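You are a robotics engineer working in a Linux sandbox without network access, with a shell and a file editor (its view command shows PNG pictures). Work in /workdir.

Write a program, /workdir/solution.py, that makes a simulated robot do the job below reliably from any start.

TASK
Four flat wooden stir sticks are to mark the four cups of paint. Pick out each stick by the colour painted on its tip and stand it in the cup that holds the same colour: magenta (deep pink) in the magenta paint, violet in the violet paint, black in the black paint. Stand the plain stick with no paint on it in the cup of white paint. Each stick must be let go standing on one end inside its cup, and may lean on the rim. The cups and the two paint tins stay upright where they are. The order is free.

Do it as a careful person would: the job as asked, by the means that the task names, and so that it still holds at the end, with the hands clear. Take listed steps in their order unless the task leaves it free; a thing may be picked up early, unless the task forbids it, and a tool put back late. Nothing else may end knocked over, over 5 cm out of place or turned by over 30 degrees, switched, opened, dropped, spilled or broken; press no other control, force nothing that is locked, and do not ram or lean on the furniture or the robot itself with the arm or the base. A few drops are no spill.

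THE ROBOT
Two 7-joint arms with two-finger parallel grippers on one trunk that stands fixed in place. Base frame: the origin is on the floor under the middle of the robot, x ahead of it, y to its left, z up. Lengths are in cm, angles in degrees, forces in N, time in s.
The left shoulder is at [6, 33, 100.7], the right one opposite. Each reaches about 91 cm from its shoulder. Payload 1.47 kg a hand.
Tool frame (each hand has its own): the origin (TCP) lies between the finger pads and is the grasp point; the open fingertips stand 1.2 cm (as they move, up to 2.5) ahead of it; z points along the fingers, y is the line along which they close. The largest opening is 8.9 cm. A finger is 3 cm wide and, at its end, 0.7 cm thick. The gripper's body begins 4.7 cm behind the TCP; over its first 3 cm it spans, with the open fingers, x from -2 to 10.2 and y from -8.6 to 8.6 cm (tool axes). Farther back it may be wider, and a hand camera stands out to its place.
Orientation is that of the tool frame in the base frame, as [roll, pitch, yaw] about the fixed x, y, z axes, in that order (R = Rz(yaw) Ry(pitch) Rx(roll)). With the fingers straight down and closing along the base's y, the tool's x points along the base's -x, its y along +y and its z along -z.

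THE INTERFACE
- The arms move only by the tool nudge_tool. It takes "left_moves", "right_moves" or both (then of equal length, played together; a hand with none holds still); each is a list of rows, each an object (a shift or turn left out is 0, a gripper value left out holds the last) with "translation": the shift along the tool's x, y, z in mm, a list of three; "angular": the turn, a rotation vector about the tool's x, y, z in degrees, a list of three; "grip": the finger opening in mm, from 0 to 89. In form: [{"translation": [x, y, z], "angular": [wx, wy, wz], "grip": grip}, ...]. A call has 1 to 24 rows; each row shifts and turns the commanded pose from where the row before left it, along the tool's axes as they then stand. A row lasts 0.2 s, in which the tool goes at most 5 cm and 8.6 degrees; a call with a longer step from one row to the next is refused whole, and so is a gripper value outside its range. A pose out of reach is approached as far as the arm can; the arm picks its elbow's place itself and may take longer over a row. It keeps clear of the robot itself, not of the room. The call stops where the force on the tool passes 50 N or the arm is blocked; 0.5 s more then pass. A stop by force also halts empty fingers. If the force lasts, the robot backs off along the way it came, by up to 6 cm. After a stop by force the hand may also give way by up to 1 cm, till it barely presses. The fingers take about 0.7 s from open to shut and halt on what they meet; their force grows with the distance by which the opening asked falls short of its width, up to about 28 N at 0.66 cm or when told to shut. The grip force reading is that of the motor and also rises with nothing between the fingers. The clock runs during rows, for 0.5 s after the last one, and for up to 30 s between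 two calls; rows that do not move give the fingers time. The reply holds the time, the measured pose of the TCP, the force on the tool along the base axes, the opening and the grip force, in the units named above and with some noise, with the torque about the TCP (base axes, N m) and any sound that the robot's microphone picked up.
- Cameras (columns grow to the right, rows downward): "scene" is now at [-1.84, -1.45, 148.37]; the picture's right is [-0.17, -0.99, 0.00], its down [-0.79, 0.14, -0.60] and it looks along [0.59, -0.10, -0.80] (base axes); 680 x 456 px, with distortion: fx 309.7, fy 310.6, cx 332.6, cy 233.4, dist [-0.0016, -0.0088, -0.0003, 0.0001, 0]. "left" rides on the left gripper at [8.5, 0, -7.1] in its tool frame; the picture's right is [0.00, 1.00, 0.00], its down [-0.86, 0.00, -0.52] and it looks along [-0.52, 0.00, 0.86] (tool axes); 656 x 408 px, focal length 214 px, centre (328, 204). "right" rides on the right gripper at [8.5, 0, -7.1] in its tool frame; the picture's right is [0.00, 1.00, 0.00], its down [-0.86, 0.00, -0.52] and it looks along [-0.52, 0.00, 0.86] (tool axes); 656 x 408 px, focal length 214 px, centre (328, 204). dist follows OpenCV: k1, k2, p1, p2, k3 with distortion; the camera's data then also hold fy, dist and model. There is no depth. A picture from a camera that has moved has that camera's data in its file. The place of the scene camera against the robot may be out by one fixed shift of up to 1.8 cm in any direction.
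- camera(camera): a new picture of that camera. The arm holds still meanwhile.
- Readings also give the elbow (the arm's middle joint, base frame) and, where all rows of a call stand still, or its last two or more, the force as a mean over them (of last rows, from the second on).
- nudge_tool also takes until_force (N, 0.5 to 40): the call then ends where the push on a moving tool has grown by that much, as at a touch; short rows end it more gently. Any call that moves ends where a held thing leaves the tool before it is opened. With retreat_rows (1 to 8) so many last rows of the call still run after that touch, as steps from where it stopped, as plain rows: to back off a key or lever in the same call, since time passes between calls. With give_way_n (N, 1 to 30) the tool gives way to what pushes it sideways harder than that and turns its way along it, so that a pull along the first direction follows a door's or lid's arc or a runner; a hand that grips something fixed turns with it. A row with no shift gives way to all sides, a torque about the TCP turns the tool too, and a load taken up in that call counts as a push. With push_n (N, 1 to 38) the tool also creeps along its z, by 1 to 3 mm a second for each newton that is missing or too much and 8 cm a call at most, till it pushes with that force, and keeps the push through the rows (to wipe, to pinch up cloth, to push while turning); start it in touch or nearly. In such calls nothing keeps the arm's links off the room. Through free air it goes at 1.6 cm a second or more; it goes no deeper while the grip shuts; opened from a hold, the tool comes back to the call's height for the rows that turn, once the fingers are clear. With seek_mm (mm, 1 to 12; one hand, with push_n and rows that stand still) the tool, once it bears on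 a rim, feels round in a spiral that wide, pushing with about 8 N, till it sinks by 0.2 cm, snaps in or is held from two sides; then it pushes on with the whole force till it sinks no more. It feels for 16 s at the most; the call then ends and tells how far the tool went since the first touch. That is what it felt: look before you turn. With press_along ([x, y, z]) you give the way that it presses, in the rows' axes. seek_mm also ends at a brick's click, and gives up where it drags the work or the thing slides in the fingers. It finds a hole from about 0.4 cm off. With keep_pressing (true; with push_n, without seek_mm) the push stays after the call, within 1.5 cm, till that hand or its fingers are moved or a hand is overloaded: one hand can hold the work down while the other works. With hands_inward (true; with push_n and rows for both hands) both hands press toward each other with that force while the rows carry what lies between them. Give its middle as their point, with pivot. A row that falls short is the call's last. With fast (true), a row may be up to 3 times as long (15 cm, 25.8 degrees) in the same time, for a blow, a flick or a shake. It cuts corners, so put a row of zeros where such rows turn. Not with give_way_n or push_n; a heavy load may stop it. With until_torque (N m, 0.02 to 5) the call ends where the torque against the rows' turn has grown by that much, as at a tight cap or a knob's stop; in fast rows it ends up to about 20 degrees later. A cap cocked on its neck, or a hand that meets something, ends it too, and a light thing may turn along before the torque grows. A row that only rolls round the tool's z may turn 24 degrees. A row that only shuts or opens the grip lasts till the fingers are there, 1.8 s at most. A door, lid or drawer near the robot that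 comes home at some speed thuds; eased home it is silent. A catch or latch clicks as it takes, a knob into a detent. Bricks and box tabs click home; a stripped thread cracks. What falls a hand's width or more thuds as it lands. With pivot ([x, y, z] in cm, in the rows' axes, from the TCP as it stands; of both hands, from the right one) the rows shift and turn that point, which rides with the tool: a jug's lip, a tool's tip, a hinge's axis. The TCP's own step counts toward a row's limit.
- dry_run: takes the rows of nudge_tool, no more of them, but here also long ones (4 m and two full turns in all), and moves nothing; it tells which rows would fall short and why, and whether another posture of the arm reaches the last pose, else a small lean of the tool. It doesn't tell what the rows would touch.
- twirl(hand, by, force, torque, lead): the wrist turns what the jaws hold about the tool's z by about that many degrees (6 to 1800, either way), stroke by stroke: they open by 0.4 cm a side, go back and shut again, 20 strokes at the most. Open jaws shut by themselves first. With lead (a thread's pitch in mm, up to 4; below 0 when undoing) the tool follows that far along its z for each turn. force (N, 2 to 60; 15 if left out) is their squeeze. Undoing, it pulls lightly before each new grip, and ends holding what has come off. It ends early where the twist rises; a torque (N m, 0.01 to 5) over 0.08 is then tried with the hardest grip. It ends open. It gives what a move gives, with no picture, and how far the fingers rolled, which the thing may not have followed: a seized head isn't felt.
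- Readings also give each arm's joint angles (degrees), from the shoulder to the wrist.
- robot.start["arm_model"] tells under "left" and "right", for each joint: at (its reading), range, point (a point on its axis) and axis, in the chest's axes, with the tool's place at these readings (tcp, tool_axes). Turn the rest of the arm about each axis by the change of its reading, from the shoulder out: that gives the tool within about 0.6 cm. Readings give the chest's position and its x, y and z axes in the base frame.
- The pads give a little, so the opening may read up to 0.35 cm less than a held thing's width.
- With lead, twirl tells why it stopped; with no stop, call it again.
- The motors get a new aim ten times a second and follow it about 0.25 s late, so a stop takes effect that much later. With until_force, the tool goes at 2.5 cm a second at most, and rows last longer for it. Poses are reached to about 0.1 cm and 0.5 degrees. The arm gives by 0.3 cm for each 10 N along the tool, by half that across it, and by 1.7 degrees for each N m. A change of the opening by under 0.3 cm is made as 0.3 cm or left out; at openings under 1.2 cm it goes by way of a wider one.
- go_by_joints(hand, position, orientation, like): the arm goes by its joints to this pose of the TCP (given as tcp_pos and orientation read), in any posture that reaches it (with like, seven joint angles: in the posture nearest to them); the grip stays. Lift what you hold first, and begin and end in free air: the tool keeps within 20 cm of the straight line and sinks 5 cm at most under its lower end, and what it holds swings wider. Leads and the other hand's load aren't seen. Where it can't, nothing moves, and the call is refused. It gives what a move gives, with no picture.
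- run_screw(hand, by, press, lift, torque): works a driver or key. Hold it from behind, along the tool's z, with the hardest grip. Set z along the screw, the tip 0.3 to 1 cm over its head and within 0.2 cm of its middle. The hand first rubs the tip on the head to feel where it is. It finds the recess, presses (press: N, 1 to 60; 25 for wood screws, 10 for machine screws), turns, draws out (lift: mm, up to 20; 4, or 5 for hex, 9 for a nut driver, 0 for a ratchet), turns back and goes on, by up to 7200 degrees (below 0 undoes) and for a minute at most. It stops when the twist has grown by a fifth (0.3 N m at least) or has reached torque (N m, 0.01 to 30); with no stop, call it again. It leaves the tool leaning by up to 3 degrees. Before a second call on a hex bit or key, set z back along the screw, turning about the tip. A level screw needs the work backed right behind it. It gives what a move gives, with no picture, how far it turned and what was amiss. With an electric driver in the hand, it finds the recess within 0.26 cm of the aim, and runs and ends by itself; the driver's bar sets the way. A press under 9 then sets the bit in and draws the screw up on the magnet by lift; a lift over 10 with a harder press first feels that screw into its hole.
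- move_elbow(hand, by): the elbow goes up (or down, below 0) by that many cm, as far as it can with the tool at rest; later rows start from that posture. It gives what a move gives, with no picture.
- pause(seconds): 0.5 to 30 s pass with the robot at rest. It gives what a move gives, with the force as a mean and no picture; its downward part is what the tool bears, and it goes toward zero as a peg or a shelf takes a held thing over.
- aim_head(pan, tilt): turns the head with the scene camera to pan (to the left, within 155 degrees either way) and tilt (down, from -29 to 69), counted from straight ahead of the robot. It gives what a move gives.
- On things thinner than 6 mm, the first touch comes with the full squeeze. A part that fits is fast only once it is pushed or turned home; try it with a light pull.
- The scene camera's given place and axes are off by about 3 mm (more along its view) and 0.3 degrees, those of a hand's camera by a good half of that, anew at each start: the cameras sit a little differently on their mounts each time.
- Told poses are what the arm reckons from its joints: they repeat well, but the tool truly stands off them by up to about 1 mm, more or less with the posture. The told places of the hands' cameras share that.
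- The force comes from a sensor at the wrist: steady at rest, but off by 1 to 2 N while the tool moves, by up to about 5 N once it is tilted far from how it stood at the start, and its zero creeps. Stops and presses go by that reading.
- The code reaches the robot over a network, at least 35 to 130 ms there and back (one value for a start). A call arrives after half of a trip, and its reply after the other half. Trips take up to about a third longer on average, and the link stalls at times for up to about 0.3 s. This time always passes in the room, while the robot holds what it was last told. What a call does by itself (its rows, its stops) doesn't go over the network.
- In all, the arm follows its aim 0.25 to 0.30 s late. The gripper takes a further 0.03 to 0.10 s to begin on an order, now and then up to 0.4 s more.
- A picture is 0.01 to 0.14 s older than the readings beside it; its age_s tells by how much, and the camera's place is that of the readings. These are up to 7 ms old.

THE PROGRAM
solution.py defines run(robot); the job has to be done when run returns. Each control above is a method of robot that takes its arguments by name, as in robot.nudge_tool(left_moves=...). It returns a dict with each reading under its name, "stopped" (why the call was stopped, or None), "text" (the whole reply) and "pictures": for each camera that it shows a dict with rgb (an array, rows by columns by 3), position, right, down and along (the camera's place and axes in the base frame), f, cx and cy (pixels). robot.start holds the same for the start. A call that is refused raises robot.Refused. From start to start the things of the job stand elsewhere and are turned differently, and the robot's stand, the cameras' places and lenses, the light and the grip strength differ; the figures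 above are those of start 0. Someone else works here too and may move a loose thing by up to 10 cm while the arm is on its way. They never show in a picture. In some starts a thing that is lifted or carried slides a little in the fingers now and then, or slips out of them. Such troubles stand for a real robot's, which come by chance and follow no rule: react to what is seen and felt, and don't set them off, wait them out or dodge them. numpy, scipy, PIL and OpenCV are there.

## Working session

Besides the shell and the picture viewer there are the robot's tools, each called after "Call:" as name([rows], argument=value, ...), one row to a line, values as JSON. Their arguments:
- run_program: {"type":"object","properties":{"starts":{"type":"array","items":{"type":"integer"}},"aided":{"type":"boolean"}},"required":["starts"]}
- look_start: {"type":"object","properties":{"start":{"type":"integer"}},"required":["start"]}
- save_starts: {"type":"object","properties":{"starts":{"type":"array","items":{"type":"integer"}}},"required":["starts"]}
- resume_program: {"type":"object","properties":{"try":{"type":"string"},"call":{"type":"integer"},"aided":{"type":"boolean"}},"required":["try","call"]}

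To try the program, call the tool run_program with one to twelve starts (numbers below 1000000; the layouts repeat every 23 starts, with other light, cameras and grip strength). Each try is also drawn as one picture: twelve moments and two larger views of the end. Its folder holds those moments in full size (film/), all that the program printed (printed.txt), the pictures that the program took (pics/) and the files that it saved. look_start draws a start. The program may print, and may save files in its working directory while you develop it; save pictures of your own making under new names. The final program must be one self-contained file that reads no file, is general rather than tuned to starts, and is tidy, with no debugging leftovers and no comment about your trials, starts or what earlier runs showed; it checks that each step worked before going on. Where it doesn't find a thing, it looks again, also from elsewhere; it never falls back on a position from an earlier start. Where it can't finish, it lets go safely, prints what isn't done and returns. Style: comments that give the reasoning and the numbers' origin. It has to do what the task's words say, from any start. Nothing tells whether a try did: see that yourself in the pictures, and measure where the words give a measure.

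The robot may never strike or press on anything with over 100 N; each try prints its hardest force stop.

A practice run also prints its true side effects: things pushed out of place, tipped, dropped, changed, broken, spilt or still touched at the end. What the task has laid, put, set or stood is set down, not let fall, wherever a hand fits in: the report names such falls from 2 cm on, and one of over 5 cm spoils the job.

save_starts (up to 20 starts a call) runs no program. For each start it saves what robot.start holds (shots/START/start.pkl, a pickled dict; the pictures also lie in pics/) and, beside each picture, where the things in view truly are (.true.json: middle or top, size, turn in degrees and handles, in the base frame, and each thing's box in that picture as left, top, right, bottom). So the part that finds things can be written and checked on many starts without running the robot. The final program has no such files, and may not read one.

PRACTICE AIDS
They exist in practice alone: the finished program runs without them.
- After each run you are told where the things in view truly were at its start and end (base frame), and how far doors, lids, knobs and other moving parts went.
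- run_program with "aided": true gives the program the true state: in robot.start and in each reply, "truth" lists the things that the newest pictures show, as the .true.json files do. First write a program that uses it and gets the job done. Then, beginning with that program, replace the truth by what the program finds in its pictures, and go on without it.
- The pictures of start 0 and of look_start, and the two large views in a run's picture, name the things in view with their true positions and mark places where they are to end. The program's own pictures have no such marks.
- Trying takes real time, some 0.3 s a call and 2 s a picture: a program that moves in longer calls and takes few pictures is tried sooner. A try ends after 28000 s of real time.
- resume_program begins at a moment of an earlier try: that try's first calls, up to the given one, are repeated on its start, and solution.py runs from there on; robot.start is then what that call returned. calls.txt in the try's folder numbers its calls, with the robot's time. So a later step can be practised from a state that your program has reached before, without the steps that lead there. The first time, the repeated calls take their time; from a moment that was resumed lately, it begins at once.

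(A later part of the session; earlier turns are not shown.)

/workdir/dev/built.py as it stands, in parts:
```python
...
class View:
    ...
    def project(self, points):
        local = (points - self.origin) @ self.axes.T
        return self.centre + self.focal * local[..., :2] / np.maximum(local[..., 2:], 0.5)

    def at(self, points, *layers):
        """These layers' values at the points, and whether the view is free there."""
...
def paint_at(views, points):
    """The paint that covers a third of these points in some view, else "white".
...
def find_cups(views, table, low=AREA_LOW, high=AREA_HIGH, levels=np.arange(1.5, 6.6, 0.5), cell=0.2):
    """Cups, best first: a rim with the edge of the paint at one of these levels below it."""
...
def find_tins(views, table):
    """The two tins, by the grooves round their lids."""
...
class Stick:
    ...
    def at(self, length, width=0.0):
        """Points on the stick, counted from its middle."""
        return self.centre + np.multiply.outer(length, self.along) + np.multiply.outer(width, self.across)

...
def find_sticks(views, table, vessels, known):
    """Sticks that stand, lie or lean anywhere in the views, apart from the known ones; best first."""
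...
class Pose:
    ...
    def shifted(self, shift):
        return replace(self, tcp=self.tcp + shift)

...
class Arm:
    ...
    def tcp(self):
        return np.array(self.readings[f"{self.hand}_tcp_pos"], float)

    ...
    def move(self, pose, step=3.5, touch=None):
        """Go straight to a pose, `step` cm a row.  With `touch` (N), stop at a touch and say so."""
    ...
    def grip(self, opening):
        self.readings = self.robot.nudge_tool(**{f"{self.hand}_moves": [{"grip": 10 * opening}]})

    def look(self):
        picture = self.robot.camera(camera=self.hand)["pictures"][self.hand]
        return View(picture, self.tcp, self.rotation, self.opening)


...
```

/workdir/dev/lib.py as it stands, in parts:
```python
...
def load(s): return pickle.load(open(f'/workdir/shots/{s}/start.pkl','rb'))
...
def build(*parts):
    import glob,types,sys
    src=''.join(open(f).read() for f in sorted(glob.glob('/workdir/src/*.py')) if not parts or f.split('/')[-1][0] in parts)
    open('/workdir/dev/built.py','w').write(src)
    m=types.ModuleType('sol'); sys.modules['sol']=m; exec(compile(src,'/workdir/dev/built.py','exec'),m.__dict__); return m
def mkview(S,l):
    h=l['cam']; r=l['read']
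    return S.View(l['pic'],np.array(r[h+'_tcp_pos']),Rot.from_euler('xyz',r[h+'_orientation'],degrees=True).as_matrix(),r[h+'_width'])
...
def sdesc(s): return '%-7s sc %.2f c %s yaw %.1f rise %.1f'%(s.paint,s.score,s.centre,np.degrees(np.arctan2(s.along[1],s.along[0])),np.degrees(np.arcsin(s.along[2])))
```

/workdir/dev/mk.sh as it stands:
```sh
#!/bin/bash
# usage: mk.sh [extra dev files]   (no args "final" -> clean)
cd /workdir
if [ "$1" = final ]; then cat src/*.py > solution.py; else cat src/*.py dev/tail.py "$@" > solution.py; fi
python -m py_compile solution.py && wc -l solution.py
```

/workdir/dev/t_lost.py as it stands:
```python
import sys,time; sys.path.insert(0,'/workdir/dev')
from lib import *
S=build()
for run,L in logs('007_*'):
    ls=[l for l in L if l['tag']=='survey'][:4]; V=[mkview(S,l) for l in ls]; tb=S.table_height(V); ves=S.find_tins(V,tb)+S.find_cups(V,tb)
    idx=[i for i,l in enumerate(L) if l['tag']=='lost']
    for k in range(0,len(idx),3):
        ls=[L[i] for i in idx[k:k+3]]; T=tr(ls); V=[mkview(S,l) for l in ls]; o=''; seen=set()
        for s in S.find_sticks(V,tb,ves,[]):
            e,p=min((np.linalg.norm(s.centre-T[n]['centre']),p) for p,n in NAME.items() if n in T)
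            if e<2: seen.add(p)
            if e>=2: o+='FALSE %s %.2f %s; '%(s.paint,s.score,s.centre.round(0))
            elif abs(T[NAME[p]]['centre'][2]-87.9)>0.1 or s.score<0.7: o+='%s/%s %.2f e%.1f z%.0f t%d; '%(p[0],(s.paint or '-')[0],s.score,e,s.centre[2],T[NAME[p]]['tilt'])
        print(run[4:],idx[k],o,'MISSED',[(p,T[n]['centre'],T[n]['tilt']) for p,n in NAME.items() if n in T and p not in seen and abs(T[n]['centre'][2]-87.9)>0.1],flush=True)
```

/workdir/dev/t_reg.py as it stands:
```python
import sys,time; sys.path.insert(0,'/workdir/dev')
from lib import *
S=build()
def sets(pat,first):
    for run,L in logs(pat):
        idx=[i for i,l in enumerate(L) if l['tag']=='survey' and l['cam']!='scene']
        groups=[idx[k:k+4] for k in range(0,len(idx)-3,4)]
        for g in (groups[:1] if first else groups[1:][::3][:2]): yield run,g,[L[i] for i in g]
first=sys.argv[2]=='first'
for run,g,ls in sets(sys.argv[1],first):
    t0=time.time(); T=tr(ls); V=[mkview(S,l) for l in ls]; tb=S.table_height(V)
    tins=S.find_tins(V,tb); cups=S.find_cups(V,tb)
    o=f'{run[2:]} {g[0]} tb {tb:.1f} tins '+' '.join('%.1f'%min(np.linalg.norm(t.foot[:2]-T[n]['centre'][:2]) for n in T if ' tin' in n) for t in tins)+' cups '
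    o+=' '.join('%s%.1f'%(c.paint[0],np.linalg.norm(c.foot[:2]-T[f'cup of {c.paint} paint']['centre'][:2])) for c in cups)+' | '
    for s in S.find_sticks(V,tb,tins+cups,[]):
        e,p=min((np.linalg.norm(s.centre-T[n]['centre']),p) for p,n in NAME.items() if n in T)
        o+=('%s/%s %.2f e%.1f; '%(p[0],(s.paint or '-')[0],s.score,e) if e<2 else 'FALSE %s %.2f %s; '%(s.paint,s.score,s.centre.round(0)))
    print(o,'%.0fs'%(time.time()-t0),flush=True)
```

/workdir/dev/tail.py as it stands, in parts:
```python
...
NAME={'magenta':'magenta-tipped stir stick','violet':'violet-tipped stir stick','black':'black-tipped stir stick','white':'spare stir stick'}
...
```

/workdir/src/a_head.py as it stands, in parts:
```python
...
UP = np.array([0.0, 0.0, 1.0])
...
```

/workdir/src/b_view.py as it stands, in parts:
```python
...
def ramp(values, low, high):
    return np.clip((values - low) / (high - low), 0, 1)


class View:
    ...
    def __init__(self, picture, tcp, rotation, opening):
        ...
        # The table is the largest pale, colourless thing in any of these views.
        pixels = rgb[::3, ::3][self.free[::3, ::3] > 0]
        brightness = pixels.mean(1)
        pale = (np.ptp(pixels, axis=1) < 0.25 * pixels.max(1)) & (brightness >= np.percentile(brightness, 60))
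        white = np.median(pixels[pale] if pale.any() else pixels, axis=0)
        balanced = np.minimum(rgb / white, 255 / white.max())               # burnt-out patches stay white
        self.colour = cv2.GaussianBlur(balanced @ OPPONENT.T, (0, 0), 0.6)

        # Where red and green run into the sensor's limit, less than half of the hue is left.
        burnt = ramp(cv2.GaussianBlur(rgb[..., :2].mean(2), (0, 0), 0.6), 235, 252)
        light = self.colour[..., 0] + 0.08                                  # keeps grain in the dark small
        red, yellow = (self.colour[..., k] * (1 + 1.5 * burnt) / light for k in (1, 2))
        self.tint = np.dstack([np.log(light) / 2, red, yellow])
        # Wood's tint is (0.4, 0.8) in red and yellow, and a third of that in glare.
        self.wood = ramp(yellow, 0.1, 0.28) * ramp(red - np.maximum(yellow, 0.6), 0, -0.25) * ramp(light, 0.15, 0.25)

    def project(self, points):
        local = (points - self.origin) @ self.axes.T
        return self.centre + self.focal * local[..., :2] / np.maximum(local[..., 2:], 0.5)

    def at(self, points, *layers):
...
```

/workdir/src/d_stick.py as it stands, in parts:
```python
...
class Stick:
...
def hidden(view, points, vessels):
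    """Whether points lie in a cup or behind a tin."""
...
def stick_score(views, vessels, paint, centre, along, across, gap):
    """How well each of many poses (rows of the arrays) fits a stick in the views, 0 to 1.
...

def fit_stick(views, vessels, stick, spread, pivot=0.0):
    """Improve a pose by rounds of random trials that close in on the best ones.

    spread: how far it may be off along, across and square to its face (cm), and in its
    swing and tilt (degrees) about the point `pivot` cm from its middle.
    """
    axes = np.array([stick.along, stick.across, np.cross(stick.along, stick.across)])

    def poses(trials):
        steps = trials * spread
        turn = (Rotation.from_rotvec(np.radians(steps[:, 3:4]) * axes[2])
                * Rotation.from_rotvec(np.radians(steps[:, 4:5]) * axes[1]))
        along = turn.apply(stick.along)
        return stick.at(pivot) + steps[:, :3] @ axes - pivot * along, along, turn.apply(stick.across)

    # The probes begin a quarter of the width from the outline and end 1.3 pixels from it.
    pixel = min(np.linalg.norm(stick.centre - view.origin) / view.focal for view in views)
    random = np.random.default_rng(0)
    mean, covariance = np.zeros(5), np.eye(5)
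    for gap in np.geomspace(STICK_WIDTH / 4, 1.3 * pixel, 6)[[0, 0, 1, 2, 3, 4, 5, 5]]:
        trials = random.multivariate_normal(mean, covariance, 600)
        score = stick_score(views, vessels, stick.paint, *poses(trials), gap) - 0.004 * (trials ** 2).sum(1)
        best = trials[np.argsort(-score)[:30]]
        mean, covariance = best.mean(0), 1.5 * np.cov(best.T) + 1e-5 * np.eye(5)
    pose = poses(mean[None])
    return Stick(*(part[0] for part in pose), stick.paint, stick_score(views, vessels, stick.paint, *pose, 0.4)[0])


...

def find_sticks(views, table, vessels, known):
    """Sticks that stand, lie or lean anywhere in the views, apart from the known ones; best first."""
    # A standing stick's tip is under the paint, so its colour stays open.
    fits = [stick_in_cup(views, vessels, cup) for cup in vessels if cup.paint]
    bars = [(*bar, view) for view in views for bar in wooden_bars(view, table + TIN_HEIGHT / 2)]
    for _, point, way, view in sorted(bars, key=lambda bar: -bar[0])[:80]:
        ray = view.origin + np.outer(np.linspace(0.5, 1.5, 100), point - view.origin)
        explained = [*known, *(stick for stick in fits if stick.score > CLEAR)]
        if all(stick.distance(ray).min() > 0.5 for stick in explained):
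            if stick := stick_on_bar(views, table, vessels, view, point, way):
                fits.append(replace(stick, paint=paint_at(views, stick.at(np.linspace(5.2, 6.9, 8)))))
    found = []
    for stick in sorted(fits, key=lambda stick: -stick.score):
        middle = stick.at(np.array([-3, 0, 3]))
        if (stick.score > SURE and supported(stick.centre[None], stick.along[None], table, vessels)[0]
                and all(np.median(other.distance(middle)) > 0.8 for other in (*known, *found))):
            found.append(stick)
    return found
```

```bash
cd /workdir; python - <<'E'
import sys; sys.path.insert(0,'dev')
from lib import *
S=build()
ims=[]
for run in ('010_start11','010_start8'):
  L=pickle.load(open(f'runs/{run}/log.pkl','rb'))
  V=[mkview(S,l) for l in L[:4]]; tb=76.2; ves=S.find_tins(V,tb)+S.find_cups(V,tb)
  for s in S.find_sticks(V,tb,ves,[])[4:]:
    print(sdesc(s))
    for l,v in list(zip(L[:4],V))[2:]:
        u,w=v.project(s.centre).astype(int); im=l['pic']['rgb'].copy()
        col,fr=v.at(s.at(np.array([-6,-3,0,3,6.])),v.tint); print(' | '.join('%.2f %.2f %.2f'%tuple(a) for a in col),fr)
        for p in v.project(s.at(np.array([-7.5,-7.5,7.5,7.5]),np.array([-.9,.9,.9,-.9]))): cv2.circle(im,tuple(np.round(p).astype(int)),1,(0,0,255),-1)
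        ims.append(np.pad(im,((100,100),(100,100),(0,0)))[w+50:w+150,u+40:u+160])
cv2.imwrite('dev/m1.png',cv2.resize(np.hstack(ims)[:,:,::-1],None,fx=2,fy=2))
E
```

```text
white   sc 0.71 c [ 78.73 -49.03  76.7 ] yaw -79.7 rise -1.1
-0.23 0.33 1.41 | -0.22 0.32 1.35 | -0.20 0.31 1.34 | -0.40 1.43 1.11 | -0.29 2.29 1.20 [ True  True  True  True  True]
-0.22 0.34 1.42 | -0.21 0.34 1.41 | -0.23 0.37 1.43 | -0.37 2.06 1.09 | -0.30 2.45 1.29 [ True  True  True  True  True]
white   sc 0.72 c [ 78.83 -44.46  76.07] yaw -79.9 rise -0.9
-0.23 0.32 1.38 | -0.25 0.33 1.33 | -0.24 0.36 1.41 | -0.44 1.89 1.09 | -0.32 2.26 1.17 [ True  True  True  True  True]
-0.20 0.31 1.48 | -0.22 0.34 1.45 | -0.20 0.33 1.40 | -0.37 2.30 1.28 | -0.33 2.58 1.33 [ True  True  True  True  True]
```

View /workdir/dev/m1.png

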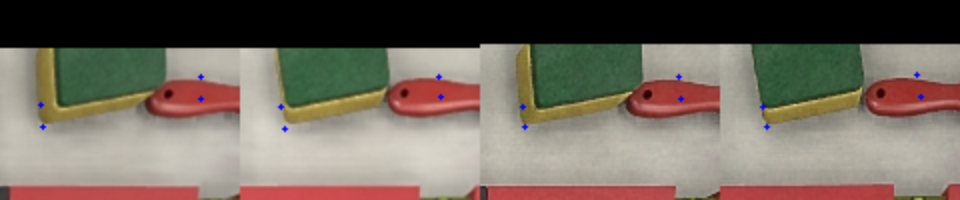

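```bash
cd /workdir; python - <<'E'
p='src/b_view.py'; s=open(p).read()
old=s[s.index("        # Where red and green run into"):s.index("    def project(")]
new='''        light = self.colour[..., 0] + 0.08                                  # keeps grain in the dark small
        red, yellow = (self.colour[..., k] / light for k in (1, 2))
        # Where red and green run into the sensor's limit, as little as 40 % of the hue is left.
        gain = 1 + 1.5 * ramp(cv2.GaussianBlur(rgb[..., :2].mean(2), (0, 0), 0.6), 235, 252)
        self.tint = np.dstack([np.log(light) / 2, gain * red, gain * yellow])
        # Wood reads about (0.4, 0.8) in red and yellow, and a third of that in glare.
        self.wood = (ramp(gain * yellow, 0.1, 0.28) * ramp(yellow, 1.35, 1.1)
                     * ramp(red - np.maximum(yellow, 0.6), 0, -0.25) * ramp(light, 0.15, 0.25))

'''
s=s.replace(old,new); open(p,'w').write(s)

p='src/d_stick.py'; s=open(p).read()
s=s.replace('''def fit_stick(views''','''def rescored(views, vessels, stick):
    pose = (part[None] for part in (stick.centre, stick.along, stick.across))
    return replace(stick, score=stick_score(views, vessels, stick.paint, *pose, 0.4)[0])


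def fit_stick(views''')
s=s.replace('''    pose = poses(mean[None])
    return Stick(*(part[0] for part in pose), stick.paint, stick_score(views, vessels, stick.paint, *pose, 0.4)[0])
''','''    return rescored(views, vessels, Stick(*(part[0] for part in poses(mean[None])), stick.paint))
''')
s=s.replace('''def find_sticks(''','''def named(views, vessels, stick):
    """The stick with the paint that its tip shows, or None where that can't be told."""
    tip = stick.at(np.linspace(5.2, 6.9, 8))
    paint = paint_at(views, tip)
    if paint == "white":
        bare = [np.mean(np.multiply(*view.at(tip, view.wood)) * ~hidden(view, tip, vessels)) for view in views]
        paint = "white" if max(bare) > 0.7 else None
    return replace(stick, paint=paint)


def find_sticks(''')
s=s.replace("fits.append(replace(stick, paint=paint_at(views, stick.at(np.linspace(5.2, 6.9, 8)))))","fits.append(named(views, vessels, stick))")
open(p,'w').write(s)
E
python dev/t_lost.py > /tmp/r1.txt & python dev/t_reg.py '010_*' first | cut -d'|' -f2; wait; cat /tmp/r1.txt | cut -c1-200; python dev/t_held.py | tail -3
```

```text
 m/m 0.88 e0.4; b/b 0.84 e0.4; v/v 0.81 e0.6; w/w 0.79 e0.4; FALSE None 0.58 [ 79. -44.  77.]; FALSE white 0.50 [ 85. -37.  76.];  12s
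 v/v 0.88 e0.5; w/w 0.86 e0.4; m/m 0.85 e0.3; b/b 0.83 e0.4;  10s
 m/m 0.88 e0.3; b/b 0.85 e0.3; v/v 0.84 e0.1; w/w 0.83 e0.1; FALSE None 0.61 [ 79. -49.  77.];  11s
 m/m 0.86 e0.2; b/b 0.84 e0.2; v/v 0.84 e0.2; w/w 0.81 e0.2; FALSE None 0.62 [ 79. -44.  76.];  11s
 m/m 0.87 e0.3; b/b 0.84 e0.3; v/v 0.82 e0.4; w/w 0.78 e0.3; FALSE None 0.54 [ 79. -44.  77.];  12s
 m/m 0.89 e0.3; v/v 0.87 e0.3; w/w 0.87 e0.4; b/b 0.86 e0.3;  9s
 m/m 0.87 e0.2; b/b 0.84 e0.2; v/v 0.82 e0.5; w/w 0.80 e0.3; FALSE None 0.61 [ 79. -49.  76.];  12s
 m/m 0.88 e0.2; v/v 0.83 e0.5; b/b 0.82 e0.2; w/w 0.80 e0.5;  10s
 m/m 0.84 e0.1; v/v 0.84 e0.2; b/b 0.82 e0.1; w/w 0.80 e0.3;  11s
 m/m 0.89 e0.3; b/b 0.85 e0.3; v/v 0.81 e0.2; w/w 0.78 e0.2; FALSE None 0.56 [ 74. -54.  76.];  12s
 m/m 0.86 e0.3; v/v 0.84 e0.3; b/b 0.84 e0.2; w/w 0.79 e0.3; FALSE None 0.59 [ 79. -44.  76.];  11s
 m/m 0.86 e0.6; v/v 0.84 e0.4; b/b 0.83 e0.6; w/w 0.82 e0.4;  9s
start10 4 b/- 0.73 e0.4 z83 t44; w/w 0.68 e1.0 z88 t0;  MISSED []
start10 7 b/- 0.71 e0.6 z83 t44;  MISSED []
start10 13 v/v 0.83 e0.3 z76 t180; b/- 0.74 e0.5 z83 t44;  MISSED []
start10 19 v/v 0.85 e0.3 z76 t180; b/b 0.71 e0.4 z83 t44;  MISSED []
start7 4 b/b 0.81 e0.2 z76 t180;  MISSED []
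start7 10 b/b 0.78 e0.2 z76 t180; m/m 0.68 e0.6 z83 t52;  MISSED []
start7 13 v/v 0.77 e0.3 z76 t0; FALSE white 0.76 [48.  9. 76.]; m/m 0.65 e0.7 z82 t52;  MISSED [('black', [50.9, 8.8, 76.1], 180)]
start7 16 v/v 0.79 e0.3 z76 t0; FALSE magenta 0.76 [48.  9. 76.]; m/m 0.67 e0.7 z82 t52; m/w 0.66 e2.0 z84 t52; FALSE magenta 0.63 [44. 11. 81.]; FALSE white 0.57 [46. 20. 79.];  MISSED [('black', [50
start8 4 b/b 0.68 e0.3 z76 t180; FALSE white 0.65 [53. 18. 77.];  MISSED []
start8 7 m/m 0.78 e0.2 z76 t180; FALSE white 0.63 [54. 18. 78.]; b/b 0.61 e0.1 z76 t180;  MISSED []
start8 10 v/v 0.85 e0.1 z76 t0; b/b 0.84 e0.4 z76 t180; m/m 0.84 e0.5 z76 t180;  MISSED []
start8 16 v/v 0.86 e0.6 z76 t0; b/b 0.76 e0.7 z76 t180; FALSE white 0.60 [48. 14. 80.];  MISSED [('magenta', [48.7, 20.6, 76.1], 180)]
start9 4 b/b 0.77 e0.1 z76 t180;  MISSED []
start9 10 b/b 0.73 e0.3 z76 t180; m/- 0.71 e0.3 z83 t52;  MISSED []
start9 13 b/b 0.83 e0.6 z76 t180; v/v 0.82 e0.4 z76 t0; m/m 0.67 e1.5 z83 t52; m/- 0.60 e1.0 z83 t52;  MISSED []
start9 19 v/v 0.82 e0.5 z76 t0; b/b 0.80 e0.7 z76 t180; FALSE white 0.61 [57.  4. 83.];  MISSED [('magenta', [57.0, 6.6, 82.3], 52)]
184 mean [ 0.03  0.02 -0.03 -0.09  0.86] sd [0.16 0.16 0.21 0.8  0.04] min [-0.32 -0.38 -0.53 -1.93  0.66] max [0.59 0.39 0.42 2.84 0.91]
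```

```bash
cd /workdir; python - <<'E'
import pickle,numpy as np
L=[l.split() for l in open('/workdir/runs/010_start4/calls.txt')]
t=[float(l[1]) for l in L]
cams=[i for i,l in enumerate(L) if l[-1]=='camera']
print([(L[i][0],round(t[i]-t[i-1],1)) for i,l in enumerate(L) if l[-1]=='go_by_joints' and i])
print(' | '.join(' '.join(l) for l in L[cams[19]:cams[20]+1]))
print(' | '.join(' '.join(l) for l in L[cams[22]:cams[25]+1]))
E
grep -n "force\|stop" runs/010_start4/printed.txt | head
```

```text
[('2', 3.5), ('40', 0.9), ('71', 0.9), ('98', 1.0), ('124', 0.9), ('155', 1.0), ('186', 1.9), ('216', 1.7), ('254', 1.9), ('285', 1.2), ('324', 1.2), ('355', 1.6), ('394', 1.6), ('425', 1.2), ('464', 1.1), ('495', 1.6)]
79 143.7 s camera | 80 145.4 s nudge_tool | 81 151.1 s nudge_tool | 82 152.0 s nudge_tool | 83 153.3 s nudge_tool | 84 155.0 s nudge_tool | 85 155.3 s dry_run | 86 158.0 s nudge_tool | 87 158.1 s camera
91 165.7 s camera | 92 169.2 s nudge_tool | 93 174.7 s nudge_tool | 94 179.4 s nudge_tool | 95 179.5 s camera | 96 182.2 s nudge_tool | 97 184.1 s nudge_tool | 98 185.1 s go_by_joints | 99 187.3 s nudge_tool | 100 187.5 s camera | 101 189.6 s nudge_tool | 102 189.7 s camera
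```

```bash
cd /workdir; cat > /tmp/e1.py <<'E'
def run(robot):
    print('@',robot.start['right_contact_force'],robot.start['right_tcp_pos'],robot.start['stopped'])
    r=robot.nudge_tool(right_moves=[{'grip':0}])
    print('@',r['stopped'],r['right_contact_force'],r['right_tcp_pos'],r['right_width'])
E
dev/mk.sh /tmp/e1.py
```

```text
1054 solution.py
```

Call:
resume_program(try="010_start4", call=81)

```text
start 4: the program ran to its end; ended at 152 s after 1 calls; force stops 1, the hardest at 50 N; side effects: spare stick is still touched; picture: runs/012_start4/film.png
truly, at the start (base frame, cm): magenta-tipped stir stick middle [56.7, 24.7, 87.9], turned 0.0 degrees; cup of magenta paint middle [46.0, 7.0, 79.6], turned 112.0 degrees; violet-tipped stir stick middle [54.7, -47.3, 87.9], turned 0.0 degrees; cup of violet paint middle [45.2, -17.3, 79.6], turned -15.0 degrees; black-tipped stir stick middle [57.0, 20.7, 87.9], turned 0.0 degrees; cup of black paint middle [50.0, -6.1, 79.6], turned -171.0 degrees; spare stir stick middle [55.0, -51.3, 87.9], turned 0.0 degrees; cup of white paint middle [48.2, -30.4, 79.6], turned 23.0 degrees; primer tin middle [57.0, 23.2, 81.9], turned -90.0 degrees
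truly, at the end (base frame, cm): magenta-tipped stir stick middle [56.7, 24.7, 87.9], turned 0.0 degrees; cup of magenta paint middle [46.0, 7.0, 79.6], turned 112.0 degrees; violet-tipped stir stick middle [43.9, -17.1, 83.2], turned 0.0 degrees; cup of violet paint middle [45.0, -17.2, 79.6], turned -15.0 degrees; black-tipped stir stick middle [48.3, -5.9, 83.2], turned 0.0 degrees; cup of black paint middle [49.7, -6.1, 79.6], turned -170.0 degrees; spare stir stick middle [55.0, -51.3, 87.9], turned -1.0 degrees; cup of white paint middle [48.2, -30.4, 79.6], turned 23.0 degrees; wood stain tin middle [55.0, -48.8, 81.9], turned -90.0 degrees; spirit level middle [68.5, -56.0, 78.6], turned -90.0 degrees; sponge middle [81.0, -46.0, 77.6]; primer tin middle [57.0, 23.2, 81.9], turned -90.0 degrees; flat brush middle [79.0, -63.0, 76.8], turned -90.0 degrees; new canvas middle [76.5, -27.0, 78.0], turned -87.0 degrees; cup of varnish middle [67.0, -83.0, 79.6], turned -90.0 degrees; dial middle [93.0, -43.0, 80.8], turned to 0.0 degrees (shut 0.0, open 355.0)
truly, parts that move: dial turns from 0 (shut) to 355 (open) degrees: 0 at the start, 0 to 0 on the way, 0 at the end
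@ [-0.3, -0.2, 0.5] [51.28, -51.18, 90.58] stopped in row 24 (right hand): the force on the tool changed by as much as was asked; the commanded pose now lies on the row's line, as far along as the tool got
@ stopped in row 1 (right hand): the force on the tool passed its limit at 50 N (the readings are from after the stop); the commanded pose is now the measured one [-0.3, -0.2, -0.2] [51.3, -51.19, 90.66] 1.8
```

```bash
cd /workdir; cat > /tmp/e1.py <<'E'
def run(robot):
    arm=Arm.__new__(Arm); arm.robot,arm.hand,arm.readings=robot,'right',robot.start; arm.side=-1; arm.shoulder=np.array([6,-33,100.7])
    p=arm.pose
    for back in (0.25,0.2,0.15,0.1,0.05,0.1,0.15,0):
        arm.move(p.shifted(0.6*UP),0.5); t=arm.move(p.shifted(-0.6*UP),0.05,touch=2.0); z=arm.tcp[2]
        arm.move(arm.pose.shifted(back*UP),0.5); z2=arm.tcp[2]
        arm.grip(0); st=arm.readings['stopped']; w=arm.opening; q=arm.pose
        try: arm.move(q.shifted(1.0*UP),0.5)
        except Trouble: pass
        arm.look(); tr=TRUTH[NAME['white']]
        print('@',back,t,'%.2f %.2f %.2f'%(z,z2,q.tcp[2]),st and st[:70],w,arm.opening,tr['centre'],tr['yaw'],tr['tilt'])
        try: arm.move(q,0.2,touch=2.0)
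        except Trouble: pass
        arm.grip(3.3)
E
dev/mk.sh /tmp/e1.py
```

```text
1064 solution.py
```

Call:
resume_program(try="010_start4", call=81, aided=true)

```text
start 4: the program ran to its end; ended at 236 s after 64 calls; force stops 0; side effects: spare stick is still touched; picture: runs/013_start4/film.png
truly, at the start (base frame, cm): magenta-tipped stir stick middle [56.7, 24.7, 87.9], turned 0.0 degrees; cup of magenta paint middle [46.0, 7.0, 79.6], turned 112.0 degrees; violet-tipped stir stick middle [54.7, -47.3, 87.9], turned 0.0 degrees; cup of violet paint middle [45.2, -17.3, 79.6], turned -15.0 degrees; black-tipped stir stick middle [57.0, 20.7, 87.9], turned 0.0 degrees; cup of black paint middle [50.0, -6.1, 79.6], turned -171.0 degrees; spare stir stick middle [55.0, -51.3, 87.9], turned 0.0 degrees; cup of white paint middle [48.2, -30.4, 79.6], turned 23.0 degrees; primer tin middle [57.0, 23.2, 81.9], turned -90.0 degrees
truly, at the end (base frame, cm): magenta-tipped stir stick middle [56.7, 24.7, 87.9], turned 0.0 degrees; cup of magenta paint middle [46.0, 7.0, 79.6], turned 112.0 degrees; violet-tipped stir stick middle [43.9, -17.1, 83.2], turned 0.0 degrees; cup of violet paint middle [45.0, -17.2, 79.6], turned -15.0 degrees; black-tipped stir stick middle [48.3, -5.9, 83.2], turned 0.0 degrees; cup of black paint middle [49.7, -6.1, 79.6], turned -170.0 degrees; spare stir stick middle [55.6, -52.3, 87.9], turned 4.0 degrees; cup of white paint middle [48.2, -30.4, 79.6], turned 23.0 degrees; wood stain tin middle [55.0, -48.8, 81.9], turned -90.0 degrees; spirit level middle [68.5, -56.0, 78.6], turned -90.0 degrees; sponge middle [81.0, -46.0, 77.6]; primer tin middle [57.0, 23.2, 81.9], turned -90.0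 degrees; flat brush middle [79.0, -63.0, 76.8], turned -90.0 degrees; new canvas middle [76.5, -27.0, 78.0], turned -87.0 degrees; cup of varnish middle [67.0, -83.0, 79.6], turned -90.0 degrees; dial middle [93.0, -43.0, 80.8], turned to 0.0 degrees (shut 0.0, open 355.0)
truly, parts that move: dial turns from 0 (shut) to 355 (open) degrees: 0 at the start, 0 to 0 on the way, 0 at the end
   t=155.7 right move step 0.05 touch 2.0->True at [ 51.27 -51.17  90.58] err [-0.01  0.01  0.6 ] az 1 pitch 50 q=[ 52 -20 -75 150  18  -1 -47] el=[4.72, -42.9, 128.8] F=[-0.4, -0.3, 0.4] w=3.28
@ 0.25 True 90.58 90.78 90.80 None 0.0 0.0 [55.0, -51.6, 87.9] 1.0 0
   t=167.0 right move step 0.05 touch 2.0->True at [ 51.31 -51.17  90.57] err [0.03 0.01 0.59] az 1 pitch 50 q=[ 52 -20 -76 151  18  -3 -48] el=[4.61, -43.21, 128.61] F=[-0.3, -0.3, 0.4] w=3.28
@ 0.2 True 90.57 90.77 90.76 None 0.0 0.0 [55.1, -51.0, 87.9] -1.0 0
   t=178.4 right move step 0.05 touch 2.0->True at [ 51.31 -51.2   90.59] err [ 0.03 -0.02  0.61] az 1 pitch 50 q=[ 52 -20 -76 151  18  -2 -47] el=[4.7, -42.99, 128.7] F=[-2.4, 0.0, 2.7] w=3.28
@ 0.15 True 90.59 90.68 90.73 stopped in row 1 (right hand): the held thing left the tool; the comma 0.0 0.0 [55.4, -52.0, 87.9] 2.0 0
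   t=188.3 right move step 0.05 touch 2.0->True at [ 51.25 -51.22  90.74] err [-0.03 -0.04  0.76] az 1 pitch 50 q=[ 52 -21 -76 151  17  -2 -48] el=[4.28, -43.29, 128.61] F=[-0.4, -0.2, 0.3] w=3.28
@ 0.1 True 90.74 90.84 90.84 None 0.0 0.0 [55.4, -52.3, 87.9] 3.0 0
   t=198.6 right move step 0.05 touch 2.0->True at [ 51.34 -51.23  90.76] err [ 0.06 -0.05  0.78] az 1 pitch 50 q=[ 51 -20 -75 150  17  -1 -47] el=[4.61, -42.8, 128.82] F=[-0.3, 0.1, 0.6] w=3.28
@ 0.05 True 90.76 90.77 90.82 None 0.0 0.0 [55.5, -52.0, 87.9] 2.0 0
   t=208.8 right move step 0.05 touch 2.0->True at [ 51.28 -51.22  90.77] err [ 0.   -0.04  0.79] az 1 pitch 50 q=[ 52 -21 -76 151  17  -2 -48] el=[4.3, -43.3, 128.6] F=[-0.3, 0.1, 0.4] w=3.28
@ 0.1 True 90.77 90.87 90.87 None 0.0 0.0 [55.5, -52.2, 87.9] 3.0 0
   t=218.7 right move step 0.05 touch 2.0->True at [ 51.3  -51.12  90.76] err [0.02 0.06 0.78] az 1 pitch 50 q=[ 51 -20 -75 151  17  -1 -47] el=[4.59, -42.81, 128.79] F=[-0.5, 0.2, 0.5] w=3.28
@ 0.15 True 90.76 90.87 90.87 None 0.0 0.0 [55.5, -52.2, 87.9] 3.0 0
   t=229.2 right move step 0.05 touch 2.0->True at [ 51.32 -51.17  90.75] err [0.04 0.01 0.77] az 1 pitch 50 q=[ 52 -20 -75 151  17  -2 -47] el=[4.48, -43.01, 128.69] F=[-0.3, 0.1, 0.5] w=3.28
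@ 0 True 90.75 90.75 90.74 None 0.0 0.0 [55.5, -52.0, 87.9] 3.0 0
```

```bash
cd /workdir && cat src/a_head.py src/b_view.py src/c_round.py
```

```text
"""Stand four stir sticks in the cups of paint that match their tips.

A stick is pinched by its edges near one end, with the fingers slanted against
it.  Tipping the hand then points the stick down at nearly the lean in which it
rests in a cup, so that it can be set on the cup's floor and let go there.
Everything is measured with the hand cameras, and again just before each touch.

Lengths are in cm, angles in degrees, forces in N, all in the base frame.
"""
from dataclasses import dataclass, replace
from itertools import product

import cv2
import numpy as np
from scipy.spatial.transform import Rotation

# Sizes of the things.  Their places, and the table's height, are measured.
STICK_LENGTH, STICK_WIDTH, STICK_THICKNESS = 15.0, 1.8, 0.2
TIN_RADIUS, TIN_HEIGHT = 5.4, 11.8
CUP_HEIGHT, CUP_RIM_RADIUS, CUP_FOOT_RADIUS = 7.1, 3.5, 2.5
CUP_FLOOR = 0.4                     # inner floor above the table
PAINTS = ("magenta", "violet", "black", "white")    # "white" also names the plain stick

# A stick rests with its foot against one wall and its face on the opposite rim, which
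# makes 38 degrees from upright.  It is set down 0.5 cm short of both, so as not to shove
# the light cup, and has only that little way to settle.
REST_LEAN, REST_FOOT = 38.0, 2.15
SET_LEAN, SET_FOOT = 32.5, 1.65

AREA_LOW, AREA_HIGH = (28.0, -70.0), (78.0, 56.0)   # where the arms can work
SURE, CLEAR = 0.5, 0.69             # least score of a stick; score of one in plain view (up to 0.9)

# The gripper, in tool axes.
FINGER_TIP = 2.47                   # nearly shut fingers end this far ahead of the TCP
FINGER_HALF = 1.5                   # half a finger's breadth
FULLY_OPEN = 8.9
UP = np.array([0.0, 0.0, 1.0])


class Trouble(Exception):
    """A step didn't work out: the hand withdraws, and the job looks again."""


def unit(v):
    return v / np.linalg.norm(v, axis=-1, keepdims=True)


def heading(angle):
    return np.array([np.cos(np.radians(angle)), np.sin(np.radians(angle)), 0.0])


def bearing(v):
    return float(np.degrees(np.arctan2(v[1], v[0])))


def wrap(angle):
    return (angle + 180.0) % 360.0 - 180.0


def gripper_boxes(opening):
    """Boxes (low corner, high corner) round the hand, in tool axes."""
    boxes = [((-13.0, -13.0, -31.0), (13.0, 13.0, -19.0)),  # wrist, whichever way it is bent
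             ((-3.8, -5.0, -19.0), (3.8, 5.0, -8.0)),       # body
             ((2.0, -2.3, -11.0), (10.2, 2.3, -4.7)),       # camera
             ((-2.0, -5.0, -8.0), (2.0, 5.0, -4.7))]        # palm
    # The fingers swing on 5.5 cm links, so the tips draw back as they open.
    tip = FINGER_TIP - 5.5 + np.sqrt(5.5 ** 2 - (opening / 2 - 0.9) ** 2)
    # A finger thickens in steps from its 0.7 cm tip to its linkage.
    for thickness, front, back in ((4.1, 5.0, 11.0), (2.6, 3.6, 5.0), (1.4, 1.6, 3.6), (0.75, 0.0, 1.6)):
        for side in (-1, 1):
            inner, outer = side * opening / 2, side * (opening / 2 + thickness)
            boxes.append(((-FINGER_HALF, min(inner, outer), tip - back),
                          (FINGER_HALF, max(inner, outer), tip - front)))
    return np.array(boxes)


def corners(box):
    return np.array(list(product(*zip(*box))))


# ---------------------------------------------------------------- pictures

# Colours are kept as (brightness, red - green, yellow - blue).  Things differ from the
# table in hue far more than in brightness, so the two hue parts count 2.5-fold.
HUE_GAIN = 2.5
OPPONENT = np.array([[1 / 3, 1 / 3, 1 / 3], [HUE_GAIN, -HUE_GAIN, 0],
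                     [HUE_GAIN / 2, HUE_GAIN / 2, -HUE_GAIN]], np.float32)


def ramp(values, low, high):
    return np.clip((values - low) / (high - low), 0, 1)


class View:
    """A hand camera's picture, as layers that can be sampled at points of the room.

    colour: scaled so that the pale table top reads (1, 0, 0).
    tint:   the same, but hardly changed by shade or overexposure.
    wood:   1 for bare wood, 0 for the table, metal, paint and the brown floor.
    """

    def __init__(self, picture, tcp, rotation, opening):
        self.origin = np.array(picture["position"], float)
        self.axes = np.array([picture["right"], picture["down"], picture["along"]], float)
        self.focal = float(picture["f"])
        self.centre = np.array([picture["cx"], picture["cy"]], float) - 0.5   # OpenCV's pixel middles
        rgb = picture["rgb"].astype(np.float32)

        # The hand's own fingers and palm hide the lower middle of the picture.
        free = np.ones(rgb.shape[:2], np.float32)
        for box in gripper_boxes(opening)[3:]:
            ahead = np.maximum(corners(box), (-np.inf, -np.inf, -6.5))      # the rest is behind the lens
            pixels = self.project(tcp + ahead @ rotation.T)
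            cv2.fillConvexPoly(free, cv2.convexHull(np.round(pixels).astype(np.int32)), 0.0)
        self.free = cv2.erode(free, np.ones((5, 5)), borderValue=0)

        # The table is the largest pale, colourless thing in any of these views.
        pixels = rgb[::3, ::3][self.free[::3, ::3] > 0]
        brightness = pixels.mean(1)
        pale = (np.ptp(pixels, axis=1) < 0.25 * pixels.max(1)) & (brightness >= np.percentile(brightness, 60))
        white = np.median(pixels[pale] if pale.any() else pixels, axis=0)
        balanced = np.minimum(rgb / white, 255 / white.max())               # burnt-out patches stay white
        self.colour = cv2.GaussianBlur(balanced @ OPPONENT.T, (0, 0), 0.6)

        light = self.colour[..., 0] + 0.08                                  # keeps grain in the dark small
        red, yellow = (self.colour[..., k] / light for k in (1, 2))
        # Where red and green run into the sensor's limit, as little as 40 % of the hue is left.
        gain = 1 + 1.5 * ramp(cv2.GaussianBlur(rgb[..., :2].mean(2), (0, 0), 0.6), 235, 252)
        self.tint = np.dstack([np.log(light) / 2, gain * red, gain * yellow])
        # Wood reads about (0.4, 0.8) in red and yellow, and a third of that in glare.
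        self.wood = (ramp(gain * yellow, 0.1, 0.28) * ramp(yellow, 1.35, 1.1)
                     * ramp(red - np.maximum(yellow, 0.6), 0, -0.25) * ramp(light, 0.15, 0.25))

    def project(self, points):
        local = (points - self.origin) @ self.axes.T
        return self.centre + self.focal * local[..., :2] / np.maximum(local[..., 2:], 0.5)

    def at(self, points, *layers):
        """These layers' values at the points, and whether the view is free there."""
        pixels = np.clip(self.project(points), -9, 9999).reshape(-1, 2).astype(np.float32)
        rows = np.concatenate([pixels, np.zeros((-len(pixels) % 1024, 2), np.float32)]).reshape(-1, 1024, 2)
        *values, free = (cv2.remap(layer, rows, None, cv2.INTER_LINEAR).reshape(-1, *layer.shape[2:])[:len(pixels)]
                         .reshape(*points.shape[:-1], *layer.shape[2:]) for layer in (*layers, self.free))
        return *values, free > 0.99


def plane_grid(low, high, z, cell, pad=0):
    """Points of a level plane, with `pad` more cells all round; rows run along x, columns along y."""
    ticks = [low[k] + cell * np.arange(-pad, round((high[k] - low[k]) / cell) + 1 + pad) for k in (0, 1)]
    x, y = np.meshgrid(*ticks, indexing="ij")
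    return np.dstack([x, y, np.full_like(x, z)])


def peaks(score, radius, least):
    """Indices of a map's maxima that reach `least`, best first and `radius` cells apart."""
    score, found = score.copy(), []
    while score.max() >= least:
        row, column = np.unravel_index(score.argmax(), score.shape)
        score[max(row - radius, 0):row + radius + 1, max(column - radius, 0):column + radius + 1] = -np.inf
        found.append((row, column))
    return found


def paint_at(views, points):
    """The paint that covers a third of these points in some view, else "white".

    A lamp's glare whitens any paint but never darkens one, so one view is proof.
    """
    best, share = "white", 1 / 3
    for view in views:
        colour, free = view.at(points, view.colour)
        light, red, yellow = np.moveaxis(colour, -1, 0)
        # Out of the glare they read (0.45, 1.2, 0), (0.4, 0.35, -0.6) and (0.2, 0, 0).
        for paint, match in (("magenta", (red > 0.5) & (np.abs(yellow) < 0.25)),
                             ("violet", (red > 0.12) & (yellow < -0.35)),
                             ("black", (light < 0.45) & (np.hypot(red, yellow) < 0.15))):
            if np.mean(match & free) > share:
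                best, share = paint, np.mean(match & free)
    return best


def table_height(views):
    """The level at which the views agree best: the table carries most of the pattern."""
    def agreement(z, cell):
        grid = plane_grid(AREA_LOW, AREA_HIGH, z, cell)
        slopes = []
        for view in views:
            colour, free = view.at(grid, view.colour)
            # The views stand side by side, so only change along y tells of height.
            slope = np.gradient(cv2.GaussianBlur(colour, (0, 0), 0.3 / cell), cell, axis=1)
            free = cv2.erode(free.astype(np.float32), np.ones((int(2 / cell),) * 2))
            slopes.append(free[..., None] * slope / (np.linalg.norm(slope, axis=2, keepdims=True) + 0.05))
        return (sum(slopes) ** 2).sum() / sum((slope ** 2).sum() for slope in slopes)

    rough = max(np.arange(60.0, 92.0), key=lambda z: agreement(z, 0.4))
    return max(rough + np.arange(-1, 1.01, 0.2), key=lambda z: agreement(z, 0.25))


# ---------------------------------------------------------------- cups and tins

@dataclass
class Vessel:
    """A cup or a tin."""
    foot: np.ndarray                # middle of its base, on the table
    radius: float
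    height: float
    paint: str = None
    level: float = None             # of the paint, above the table

    def offset(self, points):
        """Level distance of points from the axis."""
        return np.linalg.norm(points[..., :2] - self.foot[:2], axis=-1)

    def distance(self, points):
        """Distance of points from the cylinder round it, below 0 inside."""
        out, over = self.offset(points) - self.radius, points[..., 2] - self.foot[2] - self.height
        return np.hypot(np.maximum(out, 0), np.maximum(over, 0)) + np.minimum(np.maximum(out, over), 0)

    def outline(self):
        """Points on that cylinder's top and wall."""
        rings = [(share * self.radius, self.height) for share in (0.3, 0.55, 0.8)]
        rings += [(self.radius, height) for height in np.arange(self.height, 0, -1.5)]
        ways = np.array([heading(angle) for angle in range(0, 360, 6)])
        return np.vstack([self.foot + radius * ways + height * UP for radius, height in rings])


def edges(view, grid, cell):
    """Weight (0 to 1), direction and visibility of the edges that a view shows on a plane.

    Faint edges (clear plastic, white paint on a pale table) count almost as much as strong
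    ones, and glare that turns a dark surface bright doesn't change them.
    """
    colour, free = view.at(grid, view.colour)
    pixel = abs(grid[0, 0, 2] - view.origin[2]) / view.focal / cell     # its size in cells
    colour = cv2.GaussianBlur(colour * np.float32([1, 0.4, 0.4]), (0, 0), max(0.5, 0.6 * pixel))
    dx, dy = np.gradient(colour, axis=(0, 1))
    xx, yy, xy = (dx * dx).sum(2), (dy * dy).sum(2), (dx * dy).sum(2)
    strength = np.sqrt(xx + yy) + 1e-6
    window = np.ones((2 * round(max(1.0, 1.5 * pixel)) + 1,) * 2)
    # A crest stands above the strength beside it; a smooth patch of glare has none.
    beside = cv2.erode(strength, np.ones((len(window) + 2,) * 2))
    crest = (strength / cv2.dilate(strength, window)) ** 2 * (1 - beside / strength)
    grain = 0.015 / max(pixel, 0.7)     # slope that camera grain alone gives
    free = cv2.erode(free.astype(np.float32), window)
    return free * crest * strength / (strength + grain), np.arctan2(2 * xy, xx - yy) / 2, free


def ring_score(views, low, high, z, radii, cell):
    """For each place on a plane, how much of a ring round it shows edges that run along it."""
    pad = int(np.ceil(radii[-1] / cell)) + 2
    grid = plane_grid(low, high, z, cell, pad)
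    dx, dy = np.mgrid[-pad:pad + 1, -pad:pad + 1].astype(np.float32)
    radius, angle = np.hypot(dx, dy) * cell, np.arctan2(dy, dx)
    ring = np.maximum(0, 1 - np.abs(radius - np.clip(radius, radii[0], radii[-1])) / max(cell, 0.12))
    ring = (ring / ring.sum()).astype(np.float32)
    fields = [edges(view, grid, cell) for view in views]
    # Four harmonics add up to a test that passes edges within about 15 degrees of the ring.
    found = sum(cv2.filter2D(sum(weight * wave(k * turn) for weight, turn, _ in fields), -1, ring * wave(k * angle))
                for k in (2, 4, 6, 8) for wave in (np.cos, np.sin)) / 4
    # A blocked view doesn't spoil the others, but a single glimpse is not enough.
    seen = np.maximum(cv2.filter2D(sum(free for *_, free in fields), -1, ring), 0.75 * min(len(views), 2))
    return (found / seen)[pad:-pad, pad:-pad], grid[pad:-pad, pad:-pad]


def find_cups(views, table, low=AREA_LOW, high=AREA_HIGH, levels=np.arange(1.5, 6.6, 0.5), cell=0.2):
    """Cups, best first: a rim with the edge of the paint at one of these levels below it."""
    rim, grid = ring_score(views, low, high, table + CUP_HEIGHT, [CUP_RIM_RADIUS], cell)
    radii = np.interp(levels, [0, CUP_HEIGHT], [CUP_FOOT_RADIUS, CUP_RIM_RADIUS]) - 0.12    # inside the wall
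    discs = np.array([ring_score(views, low, high, table + level, [radius], cell)[0]
                      for level, radius in zip(levels, radii)])
    cups = []
    for index in peaks(rim + discs.max(0), round(6 / cell), 0.24):      # clutter scores up to 0.2, cups 0.4 to 0.7
        foot, level = np.append(grid[index][:2], table), levels[discs.argmax(0)[index]]
        paint = paint_at(views, plane_grid(foot - 1.6, foot + 1.6, table + level, 0.3))
        cups.append(Vessel(foot, CUP_RIM_RADIUS, CUP_HEIGHT, paint, level))
    return cups


def find_tins(views, table):
    """The two tins, by the grooves round their lids."""
    # The lid lies a little under the rim, and the table's height may be 0.4 cm off.
    scores, grids = zip(*(ring_score(views, AREA_LOW, AREA_HIGH, table + TIN_HEIGHT + dz, [3.6, TIN_RADIUS], 0.2)
                          for dz in (-0.9, -0.45, 0.0)))
    score = np.max(scores, 0)
    return [Vessel(np.append(grids[0][index][:2], table), TIN_RADIUS, TIN_HEIGHT)
            for index in peaks(score, 50, 0.055)[:2]]       # clutter scores about 0.03, lids 0.08 or more
```

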